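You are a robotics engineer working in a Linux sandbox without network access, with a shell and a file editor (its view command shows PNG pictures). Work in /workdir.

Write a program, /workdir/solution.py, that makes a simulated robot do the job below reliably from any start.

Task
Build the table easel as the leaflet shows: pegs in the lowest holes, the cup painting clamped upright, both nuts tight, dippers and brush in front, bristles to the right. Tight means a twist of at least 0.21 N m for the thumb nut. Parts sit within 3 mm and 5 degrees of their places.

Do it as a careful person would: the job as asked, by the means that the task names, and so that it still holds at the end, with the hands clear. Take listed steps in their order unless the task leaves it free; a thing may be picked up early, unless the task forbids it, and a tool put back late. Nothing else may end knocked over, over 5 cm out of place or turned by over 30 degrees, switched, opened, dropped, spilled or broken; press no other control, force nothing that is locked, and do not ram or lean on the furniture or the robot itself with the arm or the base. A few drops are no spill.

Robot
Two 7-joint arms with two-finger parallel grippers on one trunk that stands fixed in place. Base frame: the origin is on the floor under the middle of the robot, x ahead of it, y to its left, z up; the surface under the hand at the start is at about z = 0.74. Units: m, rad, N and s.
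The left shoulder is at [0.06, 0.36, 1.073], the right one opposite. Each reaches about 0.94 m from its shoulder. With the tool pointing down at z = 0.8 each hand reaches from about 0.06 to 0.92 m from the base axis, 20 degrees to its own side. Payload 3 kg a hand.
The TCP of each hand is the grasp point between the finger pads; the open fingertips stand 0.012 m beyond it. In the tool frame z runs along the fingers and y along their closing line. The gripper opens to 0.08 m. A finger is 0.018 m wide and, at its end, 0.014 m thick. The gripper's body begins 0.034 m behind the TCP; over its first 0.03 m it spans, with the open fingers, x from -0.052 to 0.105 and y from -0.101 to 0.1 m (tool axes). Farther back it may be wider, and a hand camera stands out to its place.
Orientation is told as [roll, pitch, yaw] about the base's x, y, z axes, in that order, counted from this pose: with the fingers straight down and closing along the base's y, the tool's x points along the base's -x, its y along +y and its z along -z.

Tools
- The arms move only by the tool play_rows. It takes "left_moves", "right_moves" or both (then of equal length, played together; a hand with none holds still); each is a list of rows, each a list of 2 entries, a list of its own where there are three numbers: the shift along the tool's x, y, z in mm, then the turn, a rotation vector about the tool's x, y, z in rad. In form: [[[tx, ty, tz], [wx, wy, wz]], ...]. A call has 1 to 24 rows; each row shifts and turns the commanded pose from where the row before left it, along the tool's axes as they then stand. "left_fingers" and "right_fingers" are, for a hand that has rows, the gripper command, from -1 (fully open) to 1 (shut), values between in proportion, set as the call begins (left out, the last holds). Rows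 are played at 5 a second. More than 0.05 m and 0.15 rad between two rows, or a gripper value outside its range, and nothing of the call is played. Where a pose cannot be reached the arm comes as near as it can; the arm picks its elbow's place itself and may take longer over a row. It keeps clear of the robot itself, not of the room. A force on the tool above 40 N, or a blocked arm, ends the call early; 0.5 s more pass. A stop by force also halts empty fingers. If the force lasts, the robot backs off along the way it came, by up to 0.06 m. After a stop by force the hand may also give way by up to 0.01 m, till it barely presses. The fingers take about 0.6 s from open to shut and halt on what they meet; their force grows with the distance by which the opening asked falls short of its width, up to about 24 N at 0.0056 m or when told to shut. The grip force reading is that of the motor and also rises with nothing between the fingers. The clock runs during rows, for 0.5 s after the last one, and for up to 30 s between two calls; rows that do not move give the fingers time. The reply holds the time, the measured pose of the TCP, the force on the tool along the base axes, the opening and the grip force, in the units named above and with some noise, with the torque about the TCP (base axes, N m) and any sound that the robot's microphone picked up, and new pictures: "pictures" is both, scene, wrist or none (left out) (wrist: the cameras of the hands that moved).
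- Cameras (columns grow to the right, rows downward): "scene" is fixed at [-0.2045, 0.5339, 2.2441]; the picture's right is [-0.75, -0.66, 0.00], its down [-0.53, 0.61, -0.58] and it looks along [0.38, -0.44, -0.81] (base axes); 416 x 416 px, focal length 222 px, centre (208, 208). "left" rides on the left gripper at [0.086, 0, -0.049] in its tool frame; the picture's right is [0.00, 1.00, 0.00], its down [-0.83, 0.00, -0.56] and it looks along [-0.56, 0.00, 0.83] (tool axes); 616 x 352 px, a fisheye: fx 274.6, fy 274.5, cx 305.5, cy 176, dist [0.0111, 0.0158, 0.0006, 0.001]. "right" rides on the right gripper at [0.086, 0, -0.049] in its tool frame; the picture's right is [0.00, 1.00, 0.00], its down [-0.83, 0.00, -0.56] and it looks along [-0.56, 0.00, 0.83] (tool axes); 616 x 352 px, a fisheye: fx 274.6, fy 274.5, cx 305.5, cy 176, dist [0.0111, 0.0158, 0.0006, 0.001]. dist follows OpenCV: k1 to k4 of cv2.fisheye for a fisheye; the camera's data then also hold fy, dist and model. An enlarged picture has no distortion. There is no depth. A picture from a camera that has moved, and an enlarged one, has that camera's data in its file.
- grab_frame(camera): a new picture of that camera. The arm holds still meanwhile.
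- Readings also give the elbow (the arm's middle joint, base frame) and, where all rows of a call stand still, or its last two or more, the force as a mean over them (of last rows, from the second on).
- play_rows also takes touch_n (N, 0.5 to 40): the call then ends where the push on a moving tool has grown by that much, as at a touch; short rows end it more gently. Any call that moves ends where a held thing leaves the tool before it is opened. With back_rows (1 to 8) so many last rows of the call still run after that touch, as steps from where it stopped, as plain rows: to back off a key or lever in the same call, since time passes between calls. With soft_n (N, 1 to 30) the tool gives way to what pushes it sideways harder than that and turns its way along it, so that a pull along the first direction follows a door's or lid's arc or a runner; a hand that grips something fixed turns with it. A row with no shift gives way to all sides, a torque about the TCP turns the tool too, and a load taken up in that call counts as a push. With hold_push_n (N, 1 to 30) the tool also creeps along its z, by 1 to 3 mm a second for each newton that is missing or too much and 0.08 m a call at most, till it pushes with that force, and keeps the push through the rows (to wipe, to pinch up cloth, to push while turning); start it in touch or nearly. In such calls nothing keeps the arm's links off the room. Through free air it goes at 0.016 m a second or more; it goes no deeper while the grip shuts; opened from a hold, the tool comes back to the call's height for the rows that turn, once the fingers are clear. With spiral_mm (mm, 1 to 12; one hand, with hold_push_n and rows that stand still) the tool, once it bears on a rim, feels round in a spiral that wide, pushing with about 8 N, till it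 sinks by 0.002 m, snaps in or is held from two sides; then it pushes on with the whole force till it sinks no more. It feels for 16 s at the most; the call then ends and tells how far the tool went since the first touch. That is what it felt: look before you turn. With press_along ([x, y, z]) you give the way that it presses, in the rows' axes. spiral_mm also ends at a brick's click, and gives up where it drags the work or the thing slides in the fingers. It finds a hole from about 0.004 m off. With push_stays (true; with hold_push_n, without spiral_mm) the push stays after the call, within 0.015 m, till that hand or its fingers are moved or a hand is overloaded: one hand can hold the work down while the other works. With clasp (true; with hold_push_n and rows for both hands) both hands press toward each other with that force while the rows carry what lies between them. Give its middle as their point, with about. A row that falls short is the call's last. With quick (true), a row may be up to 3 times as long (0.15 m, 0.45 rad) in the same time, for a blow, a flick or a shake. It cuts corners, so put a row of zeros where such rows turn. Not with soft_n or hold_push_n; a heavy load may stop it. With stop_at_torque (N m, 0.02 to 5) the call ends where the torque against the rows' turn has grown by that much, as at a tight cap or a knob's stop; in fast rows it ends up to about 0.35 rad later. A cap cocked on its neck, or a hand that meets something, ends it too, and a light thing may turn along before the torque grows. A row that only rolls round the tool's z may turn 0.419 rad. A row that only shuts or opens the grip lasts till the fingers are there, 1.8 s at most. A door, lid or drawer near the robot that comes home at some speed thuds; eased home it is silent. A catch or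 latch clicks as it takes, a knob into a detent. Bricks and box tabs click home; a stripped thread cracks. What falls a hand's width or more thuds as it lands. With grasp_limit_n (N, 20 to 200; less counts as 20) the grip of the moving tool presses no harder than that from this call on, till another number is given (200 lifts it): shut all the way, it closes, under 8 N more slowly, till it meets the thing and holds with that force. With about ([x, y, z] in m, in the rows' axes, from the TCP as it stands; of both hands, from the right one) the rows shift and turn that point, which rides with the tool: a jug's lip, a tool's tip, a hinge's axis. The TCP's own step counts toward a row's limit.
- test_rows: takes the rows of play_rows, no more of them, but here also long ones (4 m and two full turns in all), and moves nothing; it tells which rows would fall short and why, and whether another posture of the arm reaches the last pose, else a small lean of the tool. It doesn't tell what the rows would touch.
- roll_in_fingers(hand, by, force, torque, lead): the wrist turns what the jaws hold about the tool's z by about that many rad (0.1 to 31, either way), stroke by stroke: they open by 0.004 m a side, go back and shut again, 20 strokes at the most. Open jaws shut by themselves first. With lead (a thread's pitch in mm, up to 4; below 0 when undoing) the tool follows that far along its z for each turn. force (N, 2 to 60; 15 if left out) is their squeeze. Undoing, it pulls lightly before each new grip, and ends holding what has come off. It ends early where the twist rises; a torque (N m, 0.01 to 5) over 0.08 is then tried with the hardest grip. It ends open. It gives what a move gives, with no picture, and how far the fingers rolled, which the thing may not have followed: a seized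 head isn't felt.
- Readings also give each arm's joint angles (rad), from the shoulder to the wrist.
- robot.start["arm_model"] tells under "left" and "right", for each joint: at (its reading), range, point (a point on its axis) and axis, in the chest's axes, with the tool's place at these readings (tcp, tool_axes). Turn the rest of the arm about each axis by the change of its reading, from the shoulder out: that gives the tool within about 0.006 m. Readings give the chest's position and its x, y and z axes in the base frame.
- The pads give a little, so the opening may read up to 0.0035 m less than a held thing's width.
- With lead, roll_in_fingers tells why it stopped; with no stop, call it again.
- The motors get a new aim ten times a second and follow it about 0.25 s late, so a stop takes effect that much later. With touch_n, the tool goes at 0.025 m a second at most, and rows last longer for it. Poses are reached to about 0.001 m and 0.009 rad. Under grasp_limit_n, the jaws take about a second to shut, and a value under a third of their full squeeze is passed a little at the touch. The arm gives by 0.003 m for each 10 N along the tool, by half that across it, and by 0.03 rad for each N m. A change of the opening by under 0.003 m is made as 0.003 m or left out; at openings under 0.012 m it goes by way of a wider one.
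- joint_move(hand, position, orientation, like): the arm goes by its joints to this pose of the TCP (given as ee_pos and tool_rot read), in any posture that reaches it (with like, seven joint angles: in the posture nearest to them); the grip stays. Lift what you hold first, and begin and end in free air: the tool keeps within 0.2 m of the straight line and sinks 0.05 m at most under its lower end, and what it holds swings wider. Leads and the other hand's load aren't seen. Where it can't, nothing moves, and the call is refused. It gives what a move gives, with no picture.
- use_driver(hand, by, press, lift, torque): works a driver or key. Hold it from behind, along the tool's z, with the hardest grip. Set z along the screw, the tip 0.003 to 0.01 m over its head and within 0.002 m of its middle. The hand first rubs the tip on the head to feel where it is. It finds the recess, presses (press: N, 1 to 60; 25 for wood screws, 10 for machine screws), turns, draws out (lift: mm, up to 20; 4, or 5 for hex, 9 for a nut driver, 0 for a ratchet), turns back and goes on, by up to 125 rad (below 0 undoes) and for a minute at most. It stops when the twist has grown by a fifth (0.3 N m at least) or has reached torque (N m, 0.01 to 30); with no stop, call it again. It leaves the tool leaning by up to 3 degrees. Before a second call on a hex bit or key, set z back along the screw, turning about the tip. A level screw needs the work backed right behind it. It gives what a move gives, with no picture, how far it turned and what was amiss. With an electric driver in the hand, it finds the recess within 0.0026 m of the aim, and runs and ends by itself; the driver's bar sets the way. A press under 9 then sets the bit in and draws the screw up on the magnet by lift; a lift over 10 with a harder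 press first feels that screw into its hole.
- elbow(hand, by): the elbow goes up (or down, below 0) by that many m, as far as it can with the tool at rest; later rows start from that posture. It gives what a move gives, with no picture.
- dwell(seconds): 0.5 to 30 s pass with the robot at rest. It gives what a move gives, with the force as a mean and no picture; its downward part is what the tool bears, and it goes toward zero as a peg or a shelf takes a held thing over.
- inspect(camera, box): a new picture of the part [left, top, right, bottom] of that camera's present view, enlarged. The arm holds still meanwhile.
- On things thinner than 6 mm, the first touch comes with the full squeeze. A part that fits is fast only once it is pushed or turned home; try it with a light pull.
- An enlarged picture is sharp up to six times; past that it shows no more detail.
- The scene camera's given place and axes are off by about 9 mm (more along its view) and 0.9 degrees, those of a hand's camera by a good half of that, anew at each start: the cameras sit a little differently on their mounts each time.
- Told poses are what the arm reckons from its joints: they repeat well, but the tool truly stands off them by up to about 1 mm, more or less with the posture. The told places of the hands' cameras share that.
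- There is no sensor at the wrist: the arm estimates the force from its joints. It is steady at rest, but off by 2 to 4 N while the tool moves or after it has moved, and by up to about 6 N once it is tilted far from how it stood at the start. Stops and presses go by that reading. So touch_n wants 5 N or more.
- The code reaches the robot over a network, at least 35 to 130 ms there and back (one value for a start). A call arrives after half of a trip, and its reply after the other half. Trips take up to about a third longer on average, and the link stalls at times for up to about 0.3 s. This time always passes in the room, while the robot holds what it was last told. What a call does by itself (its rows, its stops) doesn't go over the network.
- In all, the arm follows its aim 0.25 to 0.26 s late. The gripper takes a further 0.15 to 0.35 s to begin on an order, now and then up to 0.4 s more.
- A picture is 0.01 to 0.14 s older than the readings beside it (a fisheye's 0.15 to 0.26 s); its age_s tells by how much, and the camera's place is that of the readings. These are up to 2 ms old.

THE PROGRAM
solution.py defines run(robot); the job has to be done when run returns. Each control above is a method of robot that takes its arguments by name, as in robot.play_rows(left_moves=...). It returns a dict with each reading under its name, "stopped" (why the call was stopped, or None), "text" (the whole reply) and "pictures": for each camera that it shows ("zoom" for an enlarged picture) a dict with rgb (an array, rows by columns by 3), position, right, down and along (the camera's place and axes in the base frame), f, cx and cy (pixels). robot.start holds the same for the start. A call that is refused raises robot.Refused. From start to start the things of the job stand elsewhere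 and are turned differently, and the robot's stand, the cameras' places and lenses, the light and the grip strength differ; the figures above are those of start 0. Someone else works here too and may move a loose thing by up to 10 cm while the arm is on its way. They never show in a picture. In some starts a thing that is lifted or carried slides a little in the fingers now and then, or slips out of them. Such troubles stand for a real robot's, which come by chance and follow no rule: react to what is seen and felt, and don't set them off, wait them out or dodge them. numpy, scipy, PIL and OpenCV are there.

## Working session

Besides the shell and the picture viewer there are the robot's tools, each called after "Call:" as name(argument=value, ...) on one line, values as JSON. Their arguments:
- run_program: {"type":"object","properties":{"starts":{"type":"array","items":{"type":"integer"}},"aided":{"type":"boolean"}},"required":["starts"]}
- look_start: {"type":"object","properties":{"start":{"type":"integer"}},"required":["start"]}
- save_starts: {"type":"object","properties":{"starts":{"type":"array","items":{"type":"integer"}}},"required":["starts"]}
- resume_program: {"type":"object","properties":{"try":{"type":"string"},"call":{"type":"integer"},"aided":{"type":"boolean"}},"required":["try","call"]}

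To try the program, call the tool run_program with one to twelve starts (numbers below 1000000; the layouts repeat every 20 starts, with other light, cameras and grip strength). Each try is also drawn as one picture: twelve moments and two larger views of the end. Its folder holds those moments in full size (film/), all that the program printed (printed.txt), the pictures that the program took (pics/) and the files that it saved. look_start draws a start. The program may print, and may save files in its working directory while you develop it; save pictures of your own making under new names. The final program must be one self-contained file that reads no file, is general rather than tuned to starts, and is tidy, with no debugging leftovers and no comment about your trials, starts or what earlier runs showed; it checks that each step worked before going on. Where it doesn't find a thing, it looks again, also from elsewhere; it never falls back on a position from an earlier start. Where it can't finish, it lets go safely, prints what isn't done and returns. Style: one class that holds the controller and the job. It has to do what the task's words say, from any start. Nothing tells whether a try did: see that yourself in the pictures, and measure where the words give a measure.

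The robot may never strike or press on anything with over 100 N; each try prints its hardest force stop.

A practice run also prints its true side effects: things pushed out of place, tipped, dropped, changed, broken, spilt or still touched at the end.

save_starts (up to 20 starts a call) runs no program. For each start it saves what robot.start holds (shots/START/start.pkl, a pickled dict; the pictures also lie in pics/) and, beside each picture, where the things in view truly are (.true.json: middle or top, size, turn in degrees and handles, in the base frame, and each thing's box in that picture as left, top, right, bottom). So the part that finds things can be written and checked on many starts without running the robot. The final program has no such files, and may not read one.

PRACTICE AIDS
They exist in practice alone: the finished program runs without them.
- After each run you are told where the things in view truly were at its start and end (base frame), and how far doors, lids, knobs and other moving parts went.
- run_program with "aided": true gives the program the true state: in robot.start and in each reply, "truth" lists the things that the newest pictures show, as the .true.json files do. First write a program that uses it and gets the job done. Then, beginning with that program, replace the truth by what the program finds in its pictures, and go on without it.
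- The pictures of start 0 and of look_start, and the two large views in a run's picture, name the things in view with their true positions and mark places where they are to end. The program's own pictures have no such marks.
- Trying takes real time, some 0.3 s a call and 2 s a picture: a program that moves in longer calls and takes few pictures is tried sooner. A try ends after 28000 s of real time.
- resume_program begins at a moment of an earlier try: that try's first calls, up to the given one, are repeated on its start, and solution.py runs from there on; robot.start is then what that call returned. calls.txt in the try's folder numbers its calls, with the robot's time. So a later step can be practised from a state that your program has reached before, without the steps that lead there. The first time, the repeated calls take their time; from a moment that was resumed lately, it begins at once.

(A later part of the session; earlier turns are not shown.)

```bash
cd /workdir; cat src/10_geometry.py src/20_parts.py src/35_arm.py
```

```text
import contextlib
import functools
import itertools
from types import SimpleNamespace as Record

import cv2
import numpy as np
from scipy.linalg import block_diag, eigh
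from scipy.ndimage import maximum_filter1d
from scipy.optimize import least_squares
from scipy.spatial.transform import Rotation

X, Y, Z = np.eye(3)


# ---------------------------------------------------------------- poses (4 x 4, mm)

def frame(position=(0, 0, 0), turn=(0, 0, 0)):
    """A pose from a position and a rotation vector or matrix."""
    pose = np.eye(4)
    pose[:3, :3] = turn if np.ndim(turn) == 2 else Rotation.from_rotvec(turn).as_matrix()
    pose[:3, 3] = position
    return pose


def shift(x=0.0, y=0.0, z=0.0):
    return frame((x, y, z))


def spin(axis, degrees):
    return frame(turn=axis * np.radians(degrees))


def nudge(six):
    return frame(six[:3], six[3:])


def as_six(pose):
    return np.r_[pose[:3, 3], Rotation.from_matrix(pose[:3, :3]).as_rotvec()]


def inverse(pose):
    return frame(-pose[:3, :3].T @ pose[:3, 3], pose[:3, :3].T)


def adjoint(pose):
    """Turns a small motion in the pose's axes into the same motion in its parent's."""
    turn = pose[:3, :3]
    return np.block([[turn, np.cross(pose[:3, 3], turn.T).T], [np.zeros((3, 3)), turn]])


def carry(pose, points):
    return np.asarray(points, float) @ pose[:3, :3].T + pose[:3, 3]


def moved(pose, by):
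    """The pose shifted along the base axes."""
    return frame(by) @ pose


def unit(vectors):
    return vectors / (np.linalg.norm(vectors, axis=-1, keepdims=True) + 1e-12)


def heading(pose):
    """Yaw in degrees, read from the pose's y axis."""
    return np.degrees(np.arctan2(-pose[0, 1], pose[1, 1]))


def levelled(pose, height):
    return shift(*pose[:2, 3], height) @ spin(Z, heading(pose))


def wrapped(degrees):
    return (degrees + 180) % 360 - 180


def sizes(mm, degrees):
    return np.r_[np.broadcast_to(mm, 3), np.radians(np.broadcast_to(degrees, 3))]


def spread(mm, degrees, axes=np.eye(4)):
    """The covariance of a pose that errs by so much along and about the given axes (its own if left out)."""
    root = adjoint(axes) * sizes(mm, degrees)
    return root @ root.T


# ---------------------------------------------------------------- shapes

def box(x0, x1, y0, y1, z0, z1):
    return np.sort(np.array([[x0, y0, z0], [x1, y1, z1]], float), axis=0)


def corners(block):
    return np.array(list(itertools.product(*block.T)))


def around(points, margin):
    return (points[:, None] + margin * np.vstack([np.eye(3), -np.eye(3)])).reshape(-1, 3)


def within(points, blocks):
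    blocks = np.reshape(blocks, (-1, 2, 3))
    return ((points[:, None] > blocks[:, 0]) & (points[:, None] < blocks[:, 1])).all(2).any(1)


def hidden(points, eye, blocks):
    """Which points have one of the blocks between them and the eye."""
    ray = eye - points
    ray = np.where(np.abs(ray) < 1e-9, 1e-9, ray)[:, None]
    a, b = (blocks[:, 0] + 0.1 - points[:, None]) / ray, (blocks[:, 1] - 0.1 - points[:, None]) / ray
    enter, leave = np.minimum(a, b).max(2), np.maximum(a, b).min(2)
    return ((leave > np.maximum(enter, 0)) & (enter < 1)).any(1)


def line(start, end, step, normals=((0, 0, 0), (0, 0, 0))):
    """Edge samples: rows of point, tangent and the normals of the two faces that meet there."""
    start, end = np.array(start, float), np.array(end, float)
    count = max(2, int(np.linalg.norm(end - start) / step))
    points = np.linspace(start, end, count + 2)[1:-1]
    return np.stack(np.broadcast_arrays(points, unit(end - start), *np.array(normals, float)), 1)


def ring(centre, radius, face, wall=False, count=40):
    """Samples of a circle that is seen from the side `face`; with `wall` also from outside."""
    face = np.array(face, float)
    turn = np.linspace(0, 2 * np.pi, count, endpoint=False)[:, None]
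    out = np.cos(turn) * np.roll(face, 1) + np.sin(turn) * np.roll(face, 2)
    return np.stack(np.broadcast_arrays(centre + radius * out, np.cross(face, out), face,
                                        out if wall else face), 1)


def block_edges(blocks, cuts=(), step=2.5):
    """Samples of the creases of a body made of blocks with blocks cut out of it."""
    samples = []
    for block, axis, i, j in itertools.product([*blocks, *cuts], range(3), (0, 1), (0, 1)):
        ends = block.copy()
        ends[:, (axis + 1) % 3], ends[:, (axis + 2) % 3] = block[i, (axis + 1) % 3], block[j, (axis + 2) % 3]
        samples.append(line(*ends, step))
    samples = np.vstack(samples)
    filled = 0
    for a, b in itertools.product((-0.05, 0.05), repeat=2):
        probe = samples[:, 0] + a * np.roll(samples[:, 1], 1, 1) + b * np.roll(samples[:, 1], 2, 1)
        filled = filled + (within(probe, blocks) & ~within(probe, cuts))
    return samples[filled % 2 == 1]


def shape(blocks, edges, rods=(), opaque=None):
    """blocks: room taken; edges: samples; rods: (start, end, radius), seen by their outlines;
    opaque: the blocks that hide the shape's own edges."""
    blocks = np.reshape(blocks, (-1, 2, 3))
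    bounds = np.array([blocks[:, 0].min(0), blocks[:, 1].max(0)])
    return Record(blocks=blocks, edges=np.vstack(edges), rods=list(rods), bounds=bounds,
                  opaque=blocks if opaque is None else np.reshape(opaque, (-1, 2, 3)))


def seen_edges(model, eye):
    """Points and tangents of the model's edges that can be seen from the eye (model axes)."""
    edges = model.edges
    facing = np.einsum('nij,nj->ni', edges[:, 2:], unit(eye - edges[:, 0]))
    flat = (edges[:, 2] == edges[:, 3]).all(1)
    edges = [edges[(facing.max(1) > np.where(flat, 0.2, 0.05)) | ~edges[:, 2].any(1)]]
    for start, end, radius in model.rods:
        along = unit(np.subtract(end, start))
        towards = eye - start - along * ((eye - start) @ along)
        near = min(radius / np.linalg.norm(towards), 1)
        for side in (-1, 1):
            out = radius * (unit(towards) * near + side * np.cross(along, unit(towards)) * np.sqrt(1 - near ** 2))
            edges.append(line(start + out, end + out, max(0.7, np.linalg.norm(np.subtract(end, start)) / 40)))
    edges = np.vstack(edges)
    edges = edges[~hidden(edges[:, 0], eye, model.opaque)]
    return edges[:, 0], edges[:, 1]
# ---------------------------------------------------------------- the kit
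# Part axes are the easel's: x to the back, y to the left, z up, origin under the middle.

def post(radius, z0, z1):
    return box(-radius, radius, -radius, radius, z0, z1)


def make_foot():
    blocks = [box(-80, 80, 80, 120, 0, 30), box(-80, 80, -80, -120, 0, 30), box(-80, 50, -80, 80, 0, 18),
              box(-79, -55, 68, 76, 18, 39), box(-79, -55, -49, -41, 18, 39)]
    cuts = [box(26.75, 43.25, side * 87.75, side * 112.25, 4, 30) for side in (1, -1)]
    cuts += [box(-72.3, -61.7, y - 4, y + 4, 34, 39) for y in (72, -45)]
    return shape(blocks, [block_edges(blocks, cuts)] + [ring((-30, y, 18), 18.9, Z) for y in (40, -40)])


def make_upright():
    shaft, core = box(-7.8, 7.8, -11.8, 11.8, 4.2, 210.8), box(-6.2, 6.2, -10.2, 10.2, 0, 215)
    ends = block_edges([core], step=1.5)
    holes = [ring((8 * side, 0, z), 3.9, side * X) for side in (1, -1) for z in (45, 70, 95)]
    return shape([box(-8, 8, -12, 12, 0, 215), post(3, 215, 243)], [block_edges([shaft]), ends[ends[:, 1, 2] == 0], *holes],
                 rods=[(216 * Z, 241 * Z, 2.9)], opaque=[shaft, core])


def make_bar(width, height, holes_at, groove):
    body = box(-width / 2, width / 2, -122, 122, 0, height)
    holes = [box(holes_at - 8.55, holes_at + 8.55, side * 87.45, side * 112.55, 0, height) for side in (1, -1)]
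    return shape([body], [block_edges([body], holes + [groove])])


def make_rail():
    body = box(-12, 12, -118, 118, 0, 12)
    holes = [ring((0, y, 6 + 6 * side), 3.5, side * Z, count=24) for y in (100, -100) for side in (1, -1)]
    return shape([body], [block_edges([body]), *holes])


def make_painting():
    body = box(-2, 2, -90, 90, 0, 130)
    return shape([body], [block_edges([body])])


def make_peg():
    return shape([box(-18, 0, -7, 7, -7, 7), box(0, 20, -3.5, 3.5, -3.5, 3.5)],
                 [ring((-18, 0, 0), 6, -X), ring((0, 0, 0), 7, X, True), ring((20, 0, 0), 2.4, X, True, 16)],
                 rods=[(-17 * X, -0.5 * X, 7), (0.5 * X, 18.5 * X, 3.5)],
                 opaque=[box(-18, 0, -5, 5, -5, 5), box(-17, -1, -6.6, 6.6, -2, 2), box(-17, -1, -2, 2, -6.6, 6.6)])


def make_washer():
    return shape([post(11, 0, 3)], [ring(3 * Z, 11, Z, True, 60), ring(0 * Z, 11, -Z, True, 60),
                                    ring(3 * Z, 3.6, Z, count=20)], opaque=[])


def make_nut():
    return shape([post(14, 6, 16), post(8, 0, 6)],
                 [ring(16 * Z, 13, Z, True, 60), ring(6 * Z, 13.8, -Z, True, 60), ring(16 * Z, 3.15, Z, count=20)],
                 rods=[(7 * Z, 15 * Z, 13.8)], opaque=[])


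def make_dipper():
    return shape([post(18, 0, 30)], [ring(30 * Z, 18, Z, True, 60), ring(30 * Z, 16.5, Z, count=60),
                                     ring(0 * Z, 18, -Z, True, 60)], rods=[(Z, 29 * Z, 18)], opaque=[])


def make_brush():
    ends = [line((-5, -110, 0), (5, -110, 0), 1), line((-4, -52, 4), (4, -52, 4), 1),
            line((-5, -94, 2), (5, -94, 2), 1), line((-2, 110, 0), (2, 110, 0), 1)]
    return shape([box(-5.5, 5.5, -110, 110, -4.5, 4.5)], ends, opaque=[],
                 rods=[(-50 * Y, 20 * Y, 4.5), (20 * Y, 90 * Y, 4.5)])


def make_tray():
    """The mat and the holders on it; the origin lies on the mat under the painting."""
    mat = box(-285, 35, -130, 730, -12, 0)
    holders = [box(-14, 14, -35, 35, 0, 21.5), box(-30, 10, 530, 690, 0, 28),
               *(box(-85, -63, y - 12, y + 12, 0, 24) for y in (40, 100)),
               *(box(-265, -235, y - 4, y + 4, 0, 17) for y in (100, -30))]
    return shape([mat, *holders], [block_edges([mat], step=8), block_edges(holders)])


FOOT, UPRIGHT, PEG, PAINTING, RAIL = make_foot(), make_upright(), make_peg(), make_painting(), make_rail()
LEDGE = make_bar(54, 22, 11, box(-10.5, -1.5, -92.5, 92.5, 4, 22))
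CLAMP = make_bar(49, 18, 8.5, box(-20, 0, -122, 122, 0, 6))
WASHER, NUT, DIPPER, BRUSH, TRAY = make_washer(), make_nut(), make_dipper(), make_brush(), make_tray()


# ---------------------------------------------------------------- the arm and its room

HANDS = ('left', 'right')
OTHER = {'left': 'right', 'right': 'left'}
DOWN = spin(Y, 180)
OPEN = 80.0
HAND_BLOCKS = np.array([box(-21, 21, -102, 102, -60, -34), box(-30, 30, -102, 102, -106, -60),
                        box(-52, -20, -17, 17, -82, -46), box(20, 85, -6, 6, -100, -66),
                        box(-45, 45, -35, 35, -170, -105), box(-30, 30, -95, 95, -150, -106)])
CAMERA_MOUNT, CAMERA_BLOCKS = shift(90, 0, -65.5) @ spin(Y, -34), np.array([box(-13, 13, -13, 13, -13, 13)])
WRIST_BLOCKS = np.array([box(-48, 48, -48, 48, -90, 54), box(46, 140, -56, 56, -54, 54)])
FOREARM_BLOCKS = np.array([box(-70, 70, -70, 70, 100, 440), box(-66, 66, 25, 142, -66, 210)])


def finger_blocks(opening):
    return np.array([box(-half, half, side * opening / 2, side * (opening / 2 + thick), z0, z1) for side in (1, -1)
                     for half, thick, z0, z1 in ((9, 14, -8, 12), (10.5, 22, -20, -8), (10.5, 27, -34, -20))])


def frames(origins, x_axes, z_axes):
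    poses = np.tile(np.eye(4), (len(origins), 1, 1))
    poses[:, :3] = np.stack([x_axes, np.cross(z_axes, x_axes), z_axes, origins], 2)
    return poses


def posture(arm, positions, directions):
    """How the arm stands, elbow up, with the tool at these positions and pointing in these directions."""
    flange = positions - 207 * directions
    side = unit(np.cross(Z, flange - arm.shoulder))
    back = unit(np.cross(side, directions))
    wrist = flange + 88 * back
    span = np.linalg.norm(wrist - arm.shoulder, axis=1, keepdims=True)
    out = (wrist - arm.shoulder) / span
    ahead = (span ** 2 + 327 ** 2 - 393 ** 2) / (2 * span)
    elbow = arm.shoulder + ahead * out + np.sqrt(np.maximum(327 ** 2 - ahead ** 2, 0)) * np.cross(out, side)
    forearm = unit(wrist - elbow)
    bend = np.degrees(np.arctan2(-(forearm * back).sum(1), (forearm * directions).sum(1))) - 12
    return Record(side=side, back=back, span=span[:, 0], bend=bend, lean=np.abs((directions * side).sum(1)),
                  wrist=frames(flange, back, directions), forearm=frames(wrist, unit(np.cross(side, forearm)), -forearm))


def twist(arm, tools):
    """The last joint's angle in degrees, counted from the middle of its range."""
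    back = posture(arm, tools[:, :3, 3], tools[:, :3, 2]).back
    turn = np.arctan2((back * tools[:, :3, 1]).sum(1), (back * tools[:, :3, 0]).sum(1))
    return wrapped(np.degrees(turn) - arm.middle)


def strain(arm, tools):
    """How awkward tool poses are for the arm: 0 at ease, 1 at the limit."""
    stance = posture(arm, tools[:, :3, 3], tools[:, :3, 2])
    return np.max([(stance.span - 660) / 48, (330 - stance.span) / 60, (10 - stance.bend) / 30,
                   (stance.bend - 120) / 30, (stance.lean - 0.3) / 0.45, (np.abs(twist(arm, tools)) - 125) / 30,
                   (0.6 + tools[:, 2, 2]) / 0.4, np.zeros(len(tools))], 0)


def forward(arm, joints):
    """For rows of joint angles: the tool poses, and how each joint moves them (by 300 mm and rad)."""
    poses, lines = np.tile(np.eye(4), (len(joints), 1, 1)), []
    for point, axis, change in zip(arm.points, arm.axes, (joints - arm.joints).T):
        lines.append((poses[:, :3, :3] @ point + poses[:, :3, 3], poses[:, :3, :3] @ axis))
        turn = np.tile(np.eye(4), (len(joints), 1, 1))
        turn[:, :3, :3] = Rotation.from_rotvec(np.outer(change, axis)).as_matrix()
        poses = poses @ frame(point) @ turn @ frame(-point)
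    poses = poses @ arm.first
    return poses, np.stack([np.hstack([np.cross(axis, poses[:, :3, 3] - point) / 300, axis]) for point, axis in lines], 2)


def joints_for(arm, tools):
    """The joint angles, elbow up, that put the tool at each of the poses."""
    out = tools[:, :3, 3] - 207 * tools[:, :3, 2] - arm.shoulder
    joints = np.tile([0, 0.3, 0, 1.9, 0, 1.0, 0], (len(tools), 1))
    joints[:, 0] = np.arctan2(out[:, 1], out[:, 0]) * np.sign(arm.axes[0, 2])
    joints[:, 6] = np.radians(twist(arm, tools) + arm.middle) * arm.sense
    for _ in range(25):
        poses, gains = forward(arm, joints)
        turn = Rotation.from_matrix(tools[:, :3, :3] @ poses[:, :3, :3].swapaxes(1, 2)).as_rotvec()
        upright = -joints * (0, 0, 0.5, 0, 0.15, 0, 0)
        error = np.hstack([(tools - poses)[:, :3, 3] / 300, turn]) - (gains @ upright[..., None])[..., 0]
        change = upright + (np.linalg.pinv(gains) @ error[..., None])[..., 0]
        joints += change / np.maximum(1, np.abs(change).max(1, keepdims=True) / 0.3)
    return joints


def glide(start, end, step):
    """Poses from start to end, which differ in position only."""
    return np.linspace(start, end, int(np.linalg.norm(end - start) / step) + 2)


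def rows_through(start, legs):
    """Rows for play_rows that lead from start through legs of (pose, longest step)."""
    rows = []
    for end, step in legs:
        turn = as_six(inverse(start) @ end)[3:]
        count = int(max(np.linalg.norm((end - start)[:3, 3]) / step, np.linalg.norm(turn) / 0.145)) + 1
        stride = start[:3, :3].T @ (end - start)[:3, 3] / count
        rows += [[Rotation.from_rotvec(-turn * k / count).apply(stride).tolist(), (turn / count).tolist()]
                 for k in range(count)]
        start = end
    return rows


def solids(poses, blocks, margin=0.0):
    """Blocks placed at poses: for each its centre, its three axes and its half sizes."""
    poses = np.reshape(poses, (-1, 1, 4, 4))
    placed = np.empty((len(poses), len(blocks), 5, 3))
    placed[:, :, 1:4] = poses[..., :3, :3].swapaxes(-1, -2)
    placed[:, :, 0] = np.einsum('pbij,bi->pbj', placed[:, :, 1:4], blocks.mean(1)) + poses[..., :3, 3]
    placed[:, :, 4] = (blocks[:, 1] - blocks[:, 0]) / 2 + margin
    return placed


def arm_solids(arm, tools, margin=0.0):
    stance, inward = posture(arm, tools[:, :3, 3], tools[:, :3, 2]), np.diag([1, -np.sign(arm.middle), 1, 1])
    return np.hstack([solids(tools, HAND_BLOCKS, margin), solids(tools @ CAMERA_MOUNT, CAMERA_BLOCKS, margin),
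                      solids(stance.wrist, WRIST_BLOCKS, margin), solids(stance.forearm @ inward, FOREARM_BLOCKS, margin)])


def clearance(moving, fixed, plenty=40.0):
    """For each set of moving solids, the least gap to the fixed ones (negative where they overlap)."""
    def half_extent(items, axes):
        return np.einsum('nai,ni->na', np.abs(axes @ items[:, 1:4].swapaxes(1, 2)), items[:, 4])

    flat = moving.reshape(-1, 5, 3)
    apart = np.abs(flat[:, None, 0] - fixed[:, 0]) - half_extent(flat, np.eye(3))[:, None] - half_extent(fixed, np.eye(3))
    i, j = np.nonzero(apart.max(2) < plenty)
    a, b = flat[i], fixed[j]
    axes = np.hstack([a[:, 1:4], b[:, 1:4], unit(np.cross(a[:, 1:4, None], b[:, None, 1:4]) + 1e-6).reshape(-1, 9, 3)])
    gaps = np.abs(np.einsum('nai,ni->na', axes, b[:, 0] - a[:, 0])) - half_extent(a, axes) - half_extent(b, axes)
    least = np.full(len(flat), plenty)
    np.minimum.at(least, i, gaps.max(1))
    return least.reshape(moving.shape[:2]).min(1)
```

```bash
cd /workdir; sed -n 1,270p src/50_builder.py
```

```text
# ---------------------------------------------------------------- the job

MAT_HEIGHT, TABLE_HEIGHT = 752.0, 740.0
HOVER = 55.0
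NUT_TORQUES = (0.29, 0.23)
TRIES = 8
PECKS = [(0, 0), (1.3, 0), (-1.3, 0), (0, 1.3), (0, -1.3)]
CAMERA_DOUBT, MODEL_DOUBT = spread(0.8, 0.2), spread(0.1, 0.05)
STILL = [[0, 0, 0], [0, 0, 0]]


class EaselBuilder:
    """Finds the kit with the hand cameras and builds the easel in the leaflet's order.
    Whatever goes wrong in a step is raised as RuntimeError, and the step is tried afresh."""

    def __init__(self, robot):
        self.robot = robot
        self.readings = dict(robot.start)
        self.arms = {hand: self.describe_arm(hand) for hand in HANDS}
        self.parts = {item.name: Record(**vars(item), pose=None, base=None, stage='loose', lost=False, plan=None,
                                        taken_from=None, doubted=False, rolled=0.0) for item in LEAFLET}
        self.tray = None
        self.last_eye, self.shunned, self.missed = None, [], []

    def describe_arm(self, hand):
        model, picture = self.readings['arm_model'][hand], self.readings['pictures'][hand]
        sense = -np.sign(np.dot(model['axis'][6], model['tool_axes'][2]))
        points = 1000 * np.add(model['point'], self.readings['chest position'])
        shoulder = points[1]
        return Record(points=points, axes=unit(np.array(model['axis'])), joints=np.array(model['at']), sense=sense,
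                      first=self.told(hand), shoulder=shoulder, middle=sense * np.degrees(np.mean(model['range'][6])),
                      lens=inverse(self.told(hand)) @ self.told_camera(picture), picture=picture,
                      park=frame(shoulder * (1, 1.12, 1) + (350, 0, 50)) @ DOWN,
                      aim=self.told(hand), lens_error=np.eye(4), tilt=np.eye(3), held=None)

    # ------------------------------------------------------------ readings and plain moves

    def call(self, control, **arguments):
        try:
            reply = getattr(self.robot, control)(**arguments)
        except self.robot.Refused as refusal:
            raise RuntimeError(f'{control} was refused: {refusal}') from refusal
        self.readings.update(reply)
        for hand, arm in self.arms.items():
            if arm.held:
                self.check_grip(hand)
        return reply

    def told(self, hand):
        turn = Rotation.from_euler('xyz', self.readings[f'{hand}_tool_rot']).as_matrix()
        return frame(1000 * np.array(self.readings[f'{hand}_ee_pos']), turn) @ DOWN

    @staticmethod
    def told_camera(picture):
        axes = Rotation.from_matrix(np.c_[picture['right'], picture['down'], picture['along']])
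        return frame(1000 * np.array(picture['position']), axes.as_matrix())

    def tool(self, hand):
        told = self.told(hand)
        return frame(told[:3, 3], self.arms[hand].tilt @ told[:3, :3])

    def opening(self, hand):
        return 1000 * self.readings[f'{hand}_width']

    def force(self, hand):
        return np.array(self.readings[f'{hand}_contact_force'])

    def play(self, hand, legs, **options):
        """Moves through legs of (pose, longest step); tells why it was stopped, or None."""
        arm = self.arms[hand]
        legs = [(frame(pose[:3, 3], arm.tilt.T @ pose[:3, :3]), stride) for pose, stride in legs]
        rows = rows_through(arm.aim, legs)
        for first in range(0, len(rows), 24):
            stopped = self.call('play_rows', **{f'{hand}_moves': rows[first:first + 24]}, **options)['stopped']
            if stopped:
                arm.aim = self.told(hand)
                return stopped
        arm.aim = legs[-1][0]
        return None

    def move(self, hand, poses, stride=45.0, **options):
        """A move on which nothing should be met."""
        self.arrive(hand, poses[-1], self.play(hand, [(pose, stride) for pose in (*poses, poses[-1])], **options))

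    def slide(self, hand, legs, **options):
        """Like play, but by legs of (shift from where the tool truly stands, longest step)."""
        arm = self.arms[hand]
        start = frame(arm.aim[:3, 3], arm.tilt @ arm.aim[:3, :3])
        return self.play(hand, [(moved(start, by), stride) for by, stride in legs], **options)

    def arrive(self, hand, goal, stopped):
        short = np.linalg.norm((self.tool(hand) - goal)[:3, 3])
        if stopped or short > 1.5:
            self.arms[hand].aim = self.told(hand)
        if stopped or short > 6:
            raise RuntimeError(f'the {hand} hand did not get there ({stopped or "it fell short"})')

    @staticmethod
    def fingers(hand, opening):
        return {f'{hand}_fingers': float(np.clip(1 - 2 * opening / OPEN, -1, 1))}

    def set_fingers(self, hand, opening):
        self.call('play_rows', **{f'{hand}_moves': [STILL]}, **self.fingers(hand, opening))

    # ------------------------------------------------------------ where things are

    def base_pose(self, base):
        return np.eye(4) if base is None else self.tool(base) if base in HANDS else self.place(base)

    def place(self, name):
        return self.base_pose(self.parts[name].base) @ self.parts[name].pose

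    def set_place(self, name, pose, base):
        """base: the hand or the part that it moves with, or None."""
        self.parts[name].base, self.parts[name].pose = base, inverse(self.base_pose(base)) @ pose

    def bodies(self, without=()):
        """Pose and blocks of the tray and of every part whose place is known."""
        known = [(self.place(name), part.kind.model.blocks) for name, part in self.parts.items()
                 if part.pose is not None and name not in without]
        return known + ([] if self.tray is None else [(self.tray, TRAY.blocks)])

    def hand_bodies(self, hand):
        tool = self.tool(hand)
        return [(tool, HAND_BLOCKS), (tool, finger_blocks(self.opening(hand))), (tool @ CAMERA_MOUNT, 1.3 * CAMERA_BLOCKS)]

    def obstacles(self, without=()):
        room = (shift(900, -300, MAT_HEIGHT) if self.tray is None else self.tray, ROOM_BLOCKS)
        return np.vstack([solids(*body)[0] for body in [room, *self.bodies(without)]])

    def arm_room(self, hand, tool=None, margin=20):
        """The room that an arm takes with its tool at a pose; if none is given, once it has made way."""
        arm = self.arms[hand]
        tools = (tool if tool is not None else self.tool(hand) if arm.held else arm.park)[None]
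        return np.vstack([arm_solids(arm, tools, margin)[0], solids(tools, finger_blocks(self.opening(hand)), margin / 2)[0]])

    def surroundings(self, hand, names):
        """What a hand has to keep clear of while it works on these parts."""
        return np.vstack([self.obstacles(names), self.arm_room(OTHER[hand])])

    # ------------------------------------------------------------ finding a way

    def free_room(self, hand, tools, fixed):
        """The least gap of the arm, its fingers and its load at each of the tool poses."""
        arm = self.arms[hand]
        moving = [arm_solids(arm, tools), solids(tools, finger_blocks(self.opening(hand) if arm.held else OPEN))]
        if arm.held:
            part = self.parts[arm.held]
            moving.append(solids(tools @ part.pose, part.kind.model.blocks))
        return clearance(np.hstack(moving), fixed)

    def ways(self, hand, goal):
        """Poses to pass, and chains of their numbers from the tool (0) to the goal (1), the shortest first.
        A chain's first and last legs are straight, the others go by the joints."""
        arm, poses, chains = self.arms[hand], [self.tool(hand), goal], [(0, 0, 1, 1)]
        for height in range(820, 1400, 50):
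            first = len(poses)
            poses += [moved(pose, max(height - pose[2, 3], 0) * Z + pull * unit((arm.shoulder - pose[:3, 3]) * (1, 1, 0)))
                      for pose in (poses[0], goal) for pull in (0, 70, 160)]
            poses.append(moved(arm.park, (height - arm.park[2, 3]) * Z))
            for up, down in itertools.product((0, first, first + 1, first + 2), (1, first + 3, first + 4, first + 5)):
                chains += [(0, up, down, 1), (0, up, first + 6, down, 1)]
        poses = np.array(poses)
        return poses, sorted(set(chains), key=lambda chain: 25 * len(set(chain)) + np.linalg.norm(
            np.diff(poses[list(chain), :3, 3], axis=0), axis=1).sum())

    def route(self, hand, goal):
        """The poses and joint angles of the shortest free chain to the goal, or None."""
        arm, other = self.arms[hand], OTHER[hand]
        fixed = np.vstack([self.obstacles([arm.held]), self.arm_room(other, self.tool(other))])
        poses, chains = self.ways(hand, goal)
        joints, room = joints_for(arm, poses), self.free_room(hand, poses, fixed)
        most_strain = max(1.05, strain(arm, poses[:2]).max() + 0.05)
        usable = (strain(arm, poses) < most_strain) & ((room > 10) | (np.arange(len(poses)) < 2))

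        @functools.cache
        def spare(start, end, straight):
            """The least room on a leg; near the ends of the way it need be no more than there."""
            if straight:
                tools = glide(poses[start], poses[end], 12)
            else:
                tools = forward(arm, glide(joints[start], joints[end], 0.03))[0]
                if tools[:, 2, 3].min() < min(poses[[start, end], 2, 3]) - 30:
                    return 0.0
            if strain(arm, tools).max() > most_strain:
                return 0.0
            from_ends = np.linalg.norm(tools[:, None, :3, 3] - poses[:2, :3, 3], axis=2)
            gaps = self.free_room(hand, tools, fixed)
            return np.where(gaps < (room[:2] - 1 + from_ends / 8).min(1), gaps, np.maximum(gaps, 25)).min()

        for wanted, chain in itertools.product((25, 10), chains):
            if usable[list(chain)].all() and all(spare(*leg, k in (0, len(chain) - 2)) >= wanted
                                                 for k, leg in enumerate(zip(chain, chain[1:])) if leg[0] != leg[1]):
                return poses[list(chain)], joints[list(chain)]
        return None

    def follow(self, hand, poses, joints):
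        arm = self.arms[hand]
        if not np.allclose(poses[0], poses[1]):
            self.move(hand, [poses[1]], 30)
        for pose, angles in zip(poses[2:-1], joints[2:-1]):
            turn = Rotation.from_matrix(arm.tilt.T @ (pose @ DOWN)[:3, :3]).as_euler('xyz')
            reply = self.call('joint_move', hand=hand, position=list(pose[:3, 3] / 1000), orientation=list(turn),
                              like=list(angles))
            arm.aim = self.told(hand)
            self.arrive(hand, pose, reply['stopped'])
        if not np.allclose(poses[-2], poses[-1]):
            self.move(hand, [poses[-1]], 30)

    def travel(self, hand, goal):
        """Goes to a pose through free air; the other hand makes way if it has to."""
        other = OTHER[hand]
        near = self.free_room(hand, goal[None], self.arm_room(other, self.tool(other)))[0] < 10
        way = None if near and not self.arms[other].held else self.route(hand, goal)
        if way is None and not self.arms[other].held and not self.parked(other):
            aside = self.route(other, self.arms[other].park)
            if aside:
                self.follow(other, *aside)
            way = self.route(hand, goal)
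        if way is None:
            raise RuntimeError(f'no free way for the {hand} hand')
        self.follow(hand, *way)
        if not self.arms[hand].held and self.opening(hand) < OPEN - 4:
            self.set_fingers(hand, OPEN)

    def parked(self, hand):
        return np.linalg.norm((self.tool(hand) - self.arms[hand].park)[:3, 3]) < 20

    # ------------------------------------------------------------ looking

    def view_of(self, hand, picture):
        arm, tool = self.arms[hand], self.tool(hand)
        mount = inverse(self.told(hand)) @ self.told_camera(picture)
        image = cv2.GaussianBlur(np.sqrt(np.asarray(picture['rgb'], np.float32) / 255), (0, 0), 0.7)
        return Record(by=hand, image=image, camera=tool @ mount @ arm.lens_error, f=picture['f'], dist=picture.get('dist'),
                      centre=np.array([picture['cx'], picture['cy']]) - 0.5, grain=0.015,
                      hand=(tool, finger_blocks(self.opening(hand)) + [[-2], [2]]),
                      other=self.hand_bodies(OTHER[hand]))

    def snap(self, hand, points=None):
        """A picture; given points, one that is enlarged round them."""
        if points is not None:
            whole = self.view_of(hand, self.arms[hand].picture)
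            lens = self.tool(hand) @ self.arms[hand].lens @ self.arms[hand].lens_error
            pixels, size = project(whole, carry(inverse(lens), points)), np.array(whole.image.shape[1::-1])
            low, high = np.clip([pixels.min(0), pixels.max(0)], 0, size)
            half = np.minimum(np.maximum((high - low) / 2 + 8, 50), size / 2)
            if half.max() < 220:
                middle = np.clip((low + high) / 2, half, size - half)
                reply = self.call('inspect', camera=hand, box=[int(edge) for edge in (*(middle - half), *(middle + half))])
                return coarser(self.view_of(hand, reply['pictures']['zoom']), points.mean(0))
        return self.view_of(hand, self.call('grab_frame', camera=hand)['pictures'][hand])

    def sees(self, hand, points):
        arm = self.arms[hand]
        whole = self.view_of(hand, arm.picture)
        return in_picture(whole, project(whole, carry(inverse(self.tool(hand) @ arm.lens), points))).all()

    def viewpoints(self, hand, points, distances, elevations, without=(), room=20):
        """Reachable, free tool poses whose camera is aimed at the points, and the share of them that each sees."""
        arm, middle = self.arms[hand], points.mean(0)
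        tools = np.array([frame(middle) @ spin(Z, yaw) @ spin(Y, elevation) @ frame(turn=np.c_[Y, Z, X])
                          @ shift(z=-distance) @ inverse(arm.lens)
                          for yaw, elevation, distance in itertools.product(range(0, 360, 15), elevations, distances)])
        tools = tools[strain(arm, tools) < 0.8]
        tools = tools[self.free_room(hand, tools, self.surroundings(hand, [arm.held])) >= room]
        screens = self.bodies(without)
        if self.arms[OTHER[hand]].held:
```

```bash
cd /workdir; sed -n 271,520p src/50_builder.py
```

```text
            screens += self.hand_bodies(OTHER[hand])
        eyes = np.repeat((tools @ arm.lens)[:, :3, 3], len(points), 0)
        targets = np.tile(points, (len(tools), 1))
        blocked = np.any([hidden(carry(inverse(pose), targets), carry(inverse(pose), eyes), blocks)
                          for pose, blocks in screens], 0)
        return tools, 1 - blocked.reshape(len(tools), len(points)).mean(1)

    def look(self, points, distances, elevations, without=(), margin=0.0, doubt=9 * np.eye(3), unlike=()):
        """Takes a free hand to where its camera sees the points well, and so that least of the doubt about them is left."""
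        middle, choices = points.mean(0), []
        for hand in (hand for hand in HANDS if not self.arms[hand].held):
            arm = self.arms[hand]
            tools, seen = self.viewpoints(hand, points, distances, elevations, without)
            eyes = (tools @ arm.lens)[:, :3, 3]
            cost = (10 * (1 - seen) + 4 * np.log(np.trace(left_after(doubt, eyes, middle), axis1=1, axis2=2))
                    + strain(arm, tools) + np.abs(twist(arm, tools) - twist(arm, self.tool(hand)[None])) / 120
                    + np.linalg.norm((tools - self.tool(hand))[:, :3, 3], axis=1) / 400)
            for eye in [view.camera[:3, 3] for view in unlike] + self.shunned:
                cost += 8 * (unit(middle - eyes) @ unit(middle - eye) > 0.95)
            choices += zip(cost, itertools.repeat(hand), tools)
        for _, hand, tool in sorted(choices, key=lambda choice: choice[0])[:16:3]:
            with contextlib.suppress(RuntimeError):
                self.travel(hand, tool)
                self.last_eye = (tool @ self.arms[hand].lens)[:3, 3]
                return self.snap(hand, around(points, margin))
        raise RuntimeError('there is no place to look from')

    def extent(self, name, margin=0.0):
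        return carry(self.place(name), corners(self.parts[name].kind.model.bounds + [[-margin], [margin]]))

    def observe(self, names, doubt, view):
        """Corrects the places of parts from a view, which is allowed a small error of its own.
        doubt: their joint covariance. Gives the parts that were seen and the doubt that is left."""
        places, seen = [self.place(name) for name in names], set()
        information = np.linalg.inv(block_diag(doubt, CAMERA_DOUBT))
        evidence = np.zeros(len(information))
        for i, (name, place) in enumerate(zip(names, places)):
            own = slice(6 * i, 6 * i + 6)
            found = fit(self.parts[name].kind.model, place, [view], doubt[own, own] + spread(1.2, 0.4),
                        view.other + self.bodies([name]))
            if found.share < 0.53:
                continue
            seen.add(name)
            camera = inverse(place) @ view.camera
            size = np.linalg.norm(found.points.std(0))
            depth = np.r_[(0.003 + 0.25 / size) * (camera[:3, 3] - found.points.mean(0)), 0, 0, 0]
            blur = np.linalg.inv(9 * np.eye(6) + found.information @ (np.outer(depth, depth) + MODEL_DOUBT))
            link = np.zeros((6, len(information)))
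            link[:, own], link[:, -6:] = np.eye(6), adjoint(camera)
            information += link.T @ blur @ found.information @ link
            evidence += link.T @ blur @ found.evidence
        doubt = np.linalg.inv(information)
        for name, place, change in zip(names, places, (doubt @ evidence).reshape(-1, 6)):
            self.set_place(name, place @ nudge(change), self.parts[name].base)
        return seen, doubt[:-6, :-6]

    def detect(self, model, rests, yaws, view, centre, reach, doubt, cover=()):
        """The best fit of a model anywhere within reach of centre."""
        guesses = [guess for rest in rests for guess in search(model, rest, yaws, view, centre, reach)]
        return sorted((fit(model, guess, [view], doubt, cover) for guess in guesses), key=lambda found: -found.score)

    # ------------------------------------------------------------ getting to know the place

    def calibrate(self, hand):
        """Finds how the camera sits on the hand, and the hand's tilt, from views of the foot."""
        arm, foot, sights = self.arms[hand], self.parts['foot'], []
        if foot.lost:
            self.seek('foot')
        foot.lost = True
        tools, _ = self.viewpoints(hand, self.extent('foot'), (290,), (35, 50, 65, 80), ['foot'], room=40)
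        chosen = [int(np.argmin(np.linalg.norm(tools - self.tool(hand), axis=(1, 2))))]
        while len(chosen) < 6:
            apart = np.linalg.norm(tools[:, None, :3, :3] - tools[chosen, :3, :3], axis=(2, 3))
            chosen.append(int(np.argmax(apart.min(1))))
        tools = tools[chosen]
        order = np.argsort(twist(arm, tools) * np.sign(arm.middle))
        for tool in tools[order[::-1]]:
            self.travel(hand, tool)
            view = self.snap(hand, self.extent('foot', 15))
            found = fit(FOOT, self.place('foot'), [view], spread(10, 1.5), view.other)
            if found.share > 0.62:
                sights.append((self.told(hand), inverse(view.camera) @ found.pose))
        if len(sights) < 5:
            raise RuntimeError(f'the {hand} camera did not see the foot often enough')
        rough = levelled(self.place('foot'), MAT_HEIGHT)
        usual = np.r_[sizes(6, 0.8), sizes((30, 30, 1.5), (0.05, 0.05, 5)), np.full(3, 0.007)]

        def misfit(errors):
            tilt = Rotation.from_rotvec(errors[12:]).as_matrix()
            return np.hstack([as_six(inverse(rough @ nudge(errors[6:12])) @ frame(told[:3, 3], tilt @ told[:3, :3])
                                     @ arm.lens @ nudge(errors[:6]) @ sight) / sizes(0.3, 0.08)
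                              for told, sight in sights] + [errors / usual])

        solution = least_squares(misfit, np.zeros(15), x_scale=usual, loss='soft_l1', f_scale=2)
        if np.abs(solution.fun[:-15]).max() > 8:
            raise RuntimeError(f'the views of the {hand} camera disagree')
        arm.lens_error, arm.tilt = nudge(solution.x[:6]), Rotation.from_rotvec(solution.x[12:]).as_matrix()
        self.set_place('foot', rough @ nudge(solution.x[6:12]), None)
        foot.lost = False

    def find_tray(self, view):
        best = self.detect(TRAY, [shift(z=MAT_HEIGHT)], range(-15, 16), view, np.array([870.0, -280, 0]),
                           (130, 220), spread(8, 1.5))[0]
        if best.share > 0.55:
            self.set_tray(best.pose)
        return best.share > 0.55

    def set_tray(self, pose):
        self.tray = levelled(pose, MAT_HEIGHT)
        for name, part in self.parts.items():
            if part.holder is not None:
                self.set_place(name, self.tray @ part.holder, None)

    def taken(self, name, place, view):
        """Whether another part is known to be where the view seems to show this one."""
        eye, middle = view.camera[:3, 3], carry(place, [self.parts[name].kind.model.bounds.mean(0)])
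        others = self.bodies(['foot'] + [other for other, part in self.parts.items() if name in (other, part.base)])[:-1]
        return any(hidden(carry(inverse(pose), middle + 15 * unit(middle - eye)), carry(inverse(pose), eye), blocks)[0]
                   for pose, blocks in others)

    def settled(self, name, place):
        """A part lies level unless it is tipped over the edge of the mat."""
        sort, on_tray = self.parts[name].kind, inverse(self.tray) @ place
        rest = max(sort.rests, key=lambda rest: rest[2, :3] @ place[2, :3])
        over_mat = TRAY.blocks[0] + [[0, 0, -300], [0, 0, 300]]
        if within(carry(on_tray, around(sort.model.bounds.mean(0)[None], 6)), over_mat).all():
            return levelled(place @ inverse(rest), MAT_HEIGHT) @ rest
        if within(carry(on_tray, sort.model.edges[:, 0]), over_mat).any():
            return place
        return levelled(place @ inverse(rest), TABLE_HEIGHT) @ rest

    def likeliest(self, name, view, centre, reach):
        """The best fit in a view of a part that lies on the mat, on the table or across the mat's edge.
        One that has been in the hand may also lie on its side or on another part."""
        sort, fallen, finds = self.parts[name].kind, bool(self.parts[name].plan), [Record(score=0.0)]
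        tipped = [shift(z=MAT_HEIGHT - 2) @ spin(Y, tip) for tip in (-20, -10, 10, 20)]
        levels = [[shift(z=MAT_HEIGHT)], [shift(z=TABLE_HEIGHT), *tipped]] + fallen * [[shift(z=MAT_HEIGHT + 16)]]
        for grounds, rest in itertools.product(levels, sort.rests if fallen else sort.rests[:1]):
            likes = np.isclose((rest @ sort.alike @ inverse(rest))[:, 2, 2], 1).sum()
            if likes < 3:
                yaws, doubt = range(0, 360 // likes, 3), spread((5, 5, 3), (8, 3, 2), inverse(rest))
            else:
                yaws, doubt, grounds = [0], spread((2, 2, 1.5), 1), grounds[:1]
            more = self.detect(sort.model, [ground @ rest for ground in grounds], yaws, view, centre, reach, doubt, view.other)
            if likes == 1:
                more += [fit(sort.model, found.pose @ inverse(rest) @ spin(Z, 180) @ rest, [view], doubt, view.other)
                         for found in more[:2]]
            finds += [found for found in more if not self.taken(name, found.pose, view)]
            if any(found.score > 0.7 for found in finds):
                break
        return max(finds, key=lambda found: found.score)

    def find_loose(self, name, view, centre, reach):
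        """Searches a view for a part; a doubtful find gets a closer look."""
        part, found = self.parts[name], self.likeliest(name, view, centre, reach)
        if 0.42 < found.score < 0.66:
            points = carry(found.pose, corners(part.kind.model.bounds))
            view = self.look(points, (240, 320), (50, 65), [name], 30)
            found = self.likeliest(name, view, points.mean(0), 30)
        if found.score > 0.55:
            self.set_place(name, found.pose if part.plan else self.settled(name, found.pose), None)
        return found.score > 0.55

    def pin_down(self, name):
        """Looks at a part from more sides: the one view that found it tells little about its depth."""
        model, place, views = self.parts[name].kind.model, self.place(name), []
        ray = np.r_[unit(carry(inverse(place), self.last_eye) - model.bounds.mean(0)), 0, 0, 0]
        doubt, points = spread(1.5, 3, frame(model.bounds.mean(0))) + 8 ** 2 * np.outer(ray, ray), self.extent(name)
        for _ in range(3):
            views.append(self.look(points, (240, 320), (30, 45, 60), [name], 30, self.gap_doubt([name], doubt, points), views))
            doubt = self.observe([name], doubt, views[-1])[1]
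        level = self.settled(name, self.place(name))
        if np.abs(carry(level - self.place(name), corners(model.bounds))[:, 2]).max() < 3.5:
            self.set_place(name, level, None)

    def scan(self, name, start):
        """Searches the table for a part, patch by patch, beginning round a point."""
        patches = [carry(self.tray, (x, y, 0)) for x in (-270, -90) for y in range(-120, 800, 210)]
        start = np.r_[start[:2], MAT_HEIGHT]
        radius, views = 120 + np.abs(self.parts[name].kind.model.bounds[:, :2]).max(), []
        for centre in [start, start, *sorted(patches, key=lambda patch: np.linalg.norm(patch - start))]:
            area = centre + corners(box(-radius, radius, -radius, radius, 0, 0))
            with contextlib.suppress(RuntimeError):
                views.append(self.look(area, (380,), (65, 75), self.parts, unlike=views[-1:]))
                if self.find_loose(name, views[-1], centre, 130):
                    return
        raise RuntimeError(f'the {name} was not found')

    def find_at(self, name, guess, doubt):
        """Looks whether a part is about where it is guessed to be."""
        model = self.parts[name].kind.model
        view = self.look(carry(guess, corners(model.bounds)), (260, 340), (30, 45, 60), [name], 35)
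        found = fit(model, guess, [view], doubt, view.other + self.bodies([name]))
        if found.score > 0.58:
            self.set_place(name, found.pose, None)
        return found.score > 0.58

    def seek(self, name):
        """Finds a part again: at its seat or in its holder if it was last known near them, or else on the table."""
        part, last = self.parts[name], self.place(name)
        holder = None if part.holder is None else self.tray @ part.holder

        def there(place, doubt):
            return np.linalg.norm((last - place)[:2, 3]) < 40 and self.find_at(name, place, doubt)

        seated = part.on and part.plan and there(self.seat(part), spread(5, 3))
        if not (seated or holder is not None and there(holder, spread((4, 9, 3), 4))
                or name == 'foot' and there(last, spread((12, 12, 1), (0.3, 0.3, 5)))):
            self.scan(name, last[:3, 3])
        if part.plan:
            self.pin_down(name)
        if seated:
            self.set_place(name, self.place(name), 'foot')
        if name != 'foot':
            part.stage = 'set' if seated and self.offset(name) < 3 + np.linalg.norm(part.short[:3, 3]) else 'loose'
        part.lost = False

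    def find_all(self, names, view, reach):
        for name in names:
            centre = carry(self.tray, (*self.parts[name].loose, 0))
            if not self.find_loose(name, view, centre, reach):
                self.scan(name, centre)

    def find_mat_and_foot(self):
        for aside in ((0, 0, 0), (-80, 0, 30), (0, -100, 30), (0, 100, 30)):
            self.move('right', [moved(self.arms['right'].first, aside)])
            if self.find_tray(self.snap('right')):
                return self.find_all(['foot'], self.snap('left'), (200, 260))
        raise RuntimeError('the mat was not found')

    def find_the_rest(self):
        small = self.look(carry(self.tray, corners(box(-285, 35, -130, 150, 0, 0))), (380,), (55, 65), self.parts)
        if not self.find_tray(small):
            raise RuntimeError('the mat was not found again')
        view = self.snap(small.by, carry(self.tray, corners(box(-230, -110, -130, 150, 0, 30))))
        self.find_all(('right nut', 'left nut', 'right dipper', 'left dipper'), view, 110)
        view = self.look(carry(self.tray, corners(box(-360, -40, 430, 800, 0, 0))), (380,), (65, 75), self.parts)
        self.find_all(('ledge', 'clamp', 'rail'), view, 160)
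        self.set_tray(fit(TRAY, self.tray, [small, view], spread((2, 2, 0.5), (0.05, 0.05, 0.5))).pose)

    def survey(self):
        self.persist(self.find_mat_and_foot)
        for hand in ('right', 'left'):
            self.persist(self.calibrate, hand)
        self.persist(self.find_the_rest)
#MORE#


def run(robot):
    EaselBuilder(robot).run()
```

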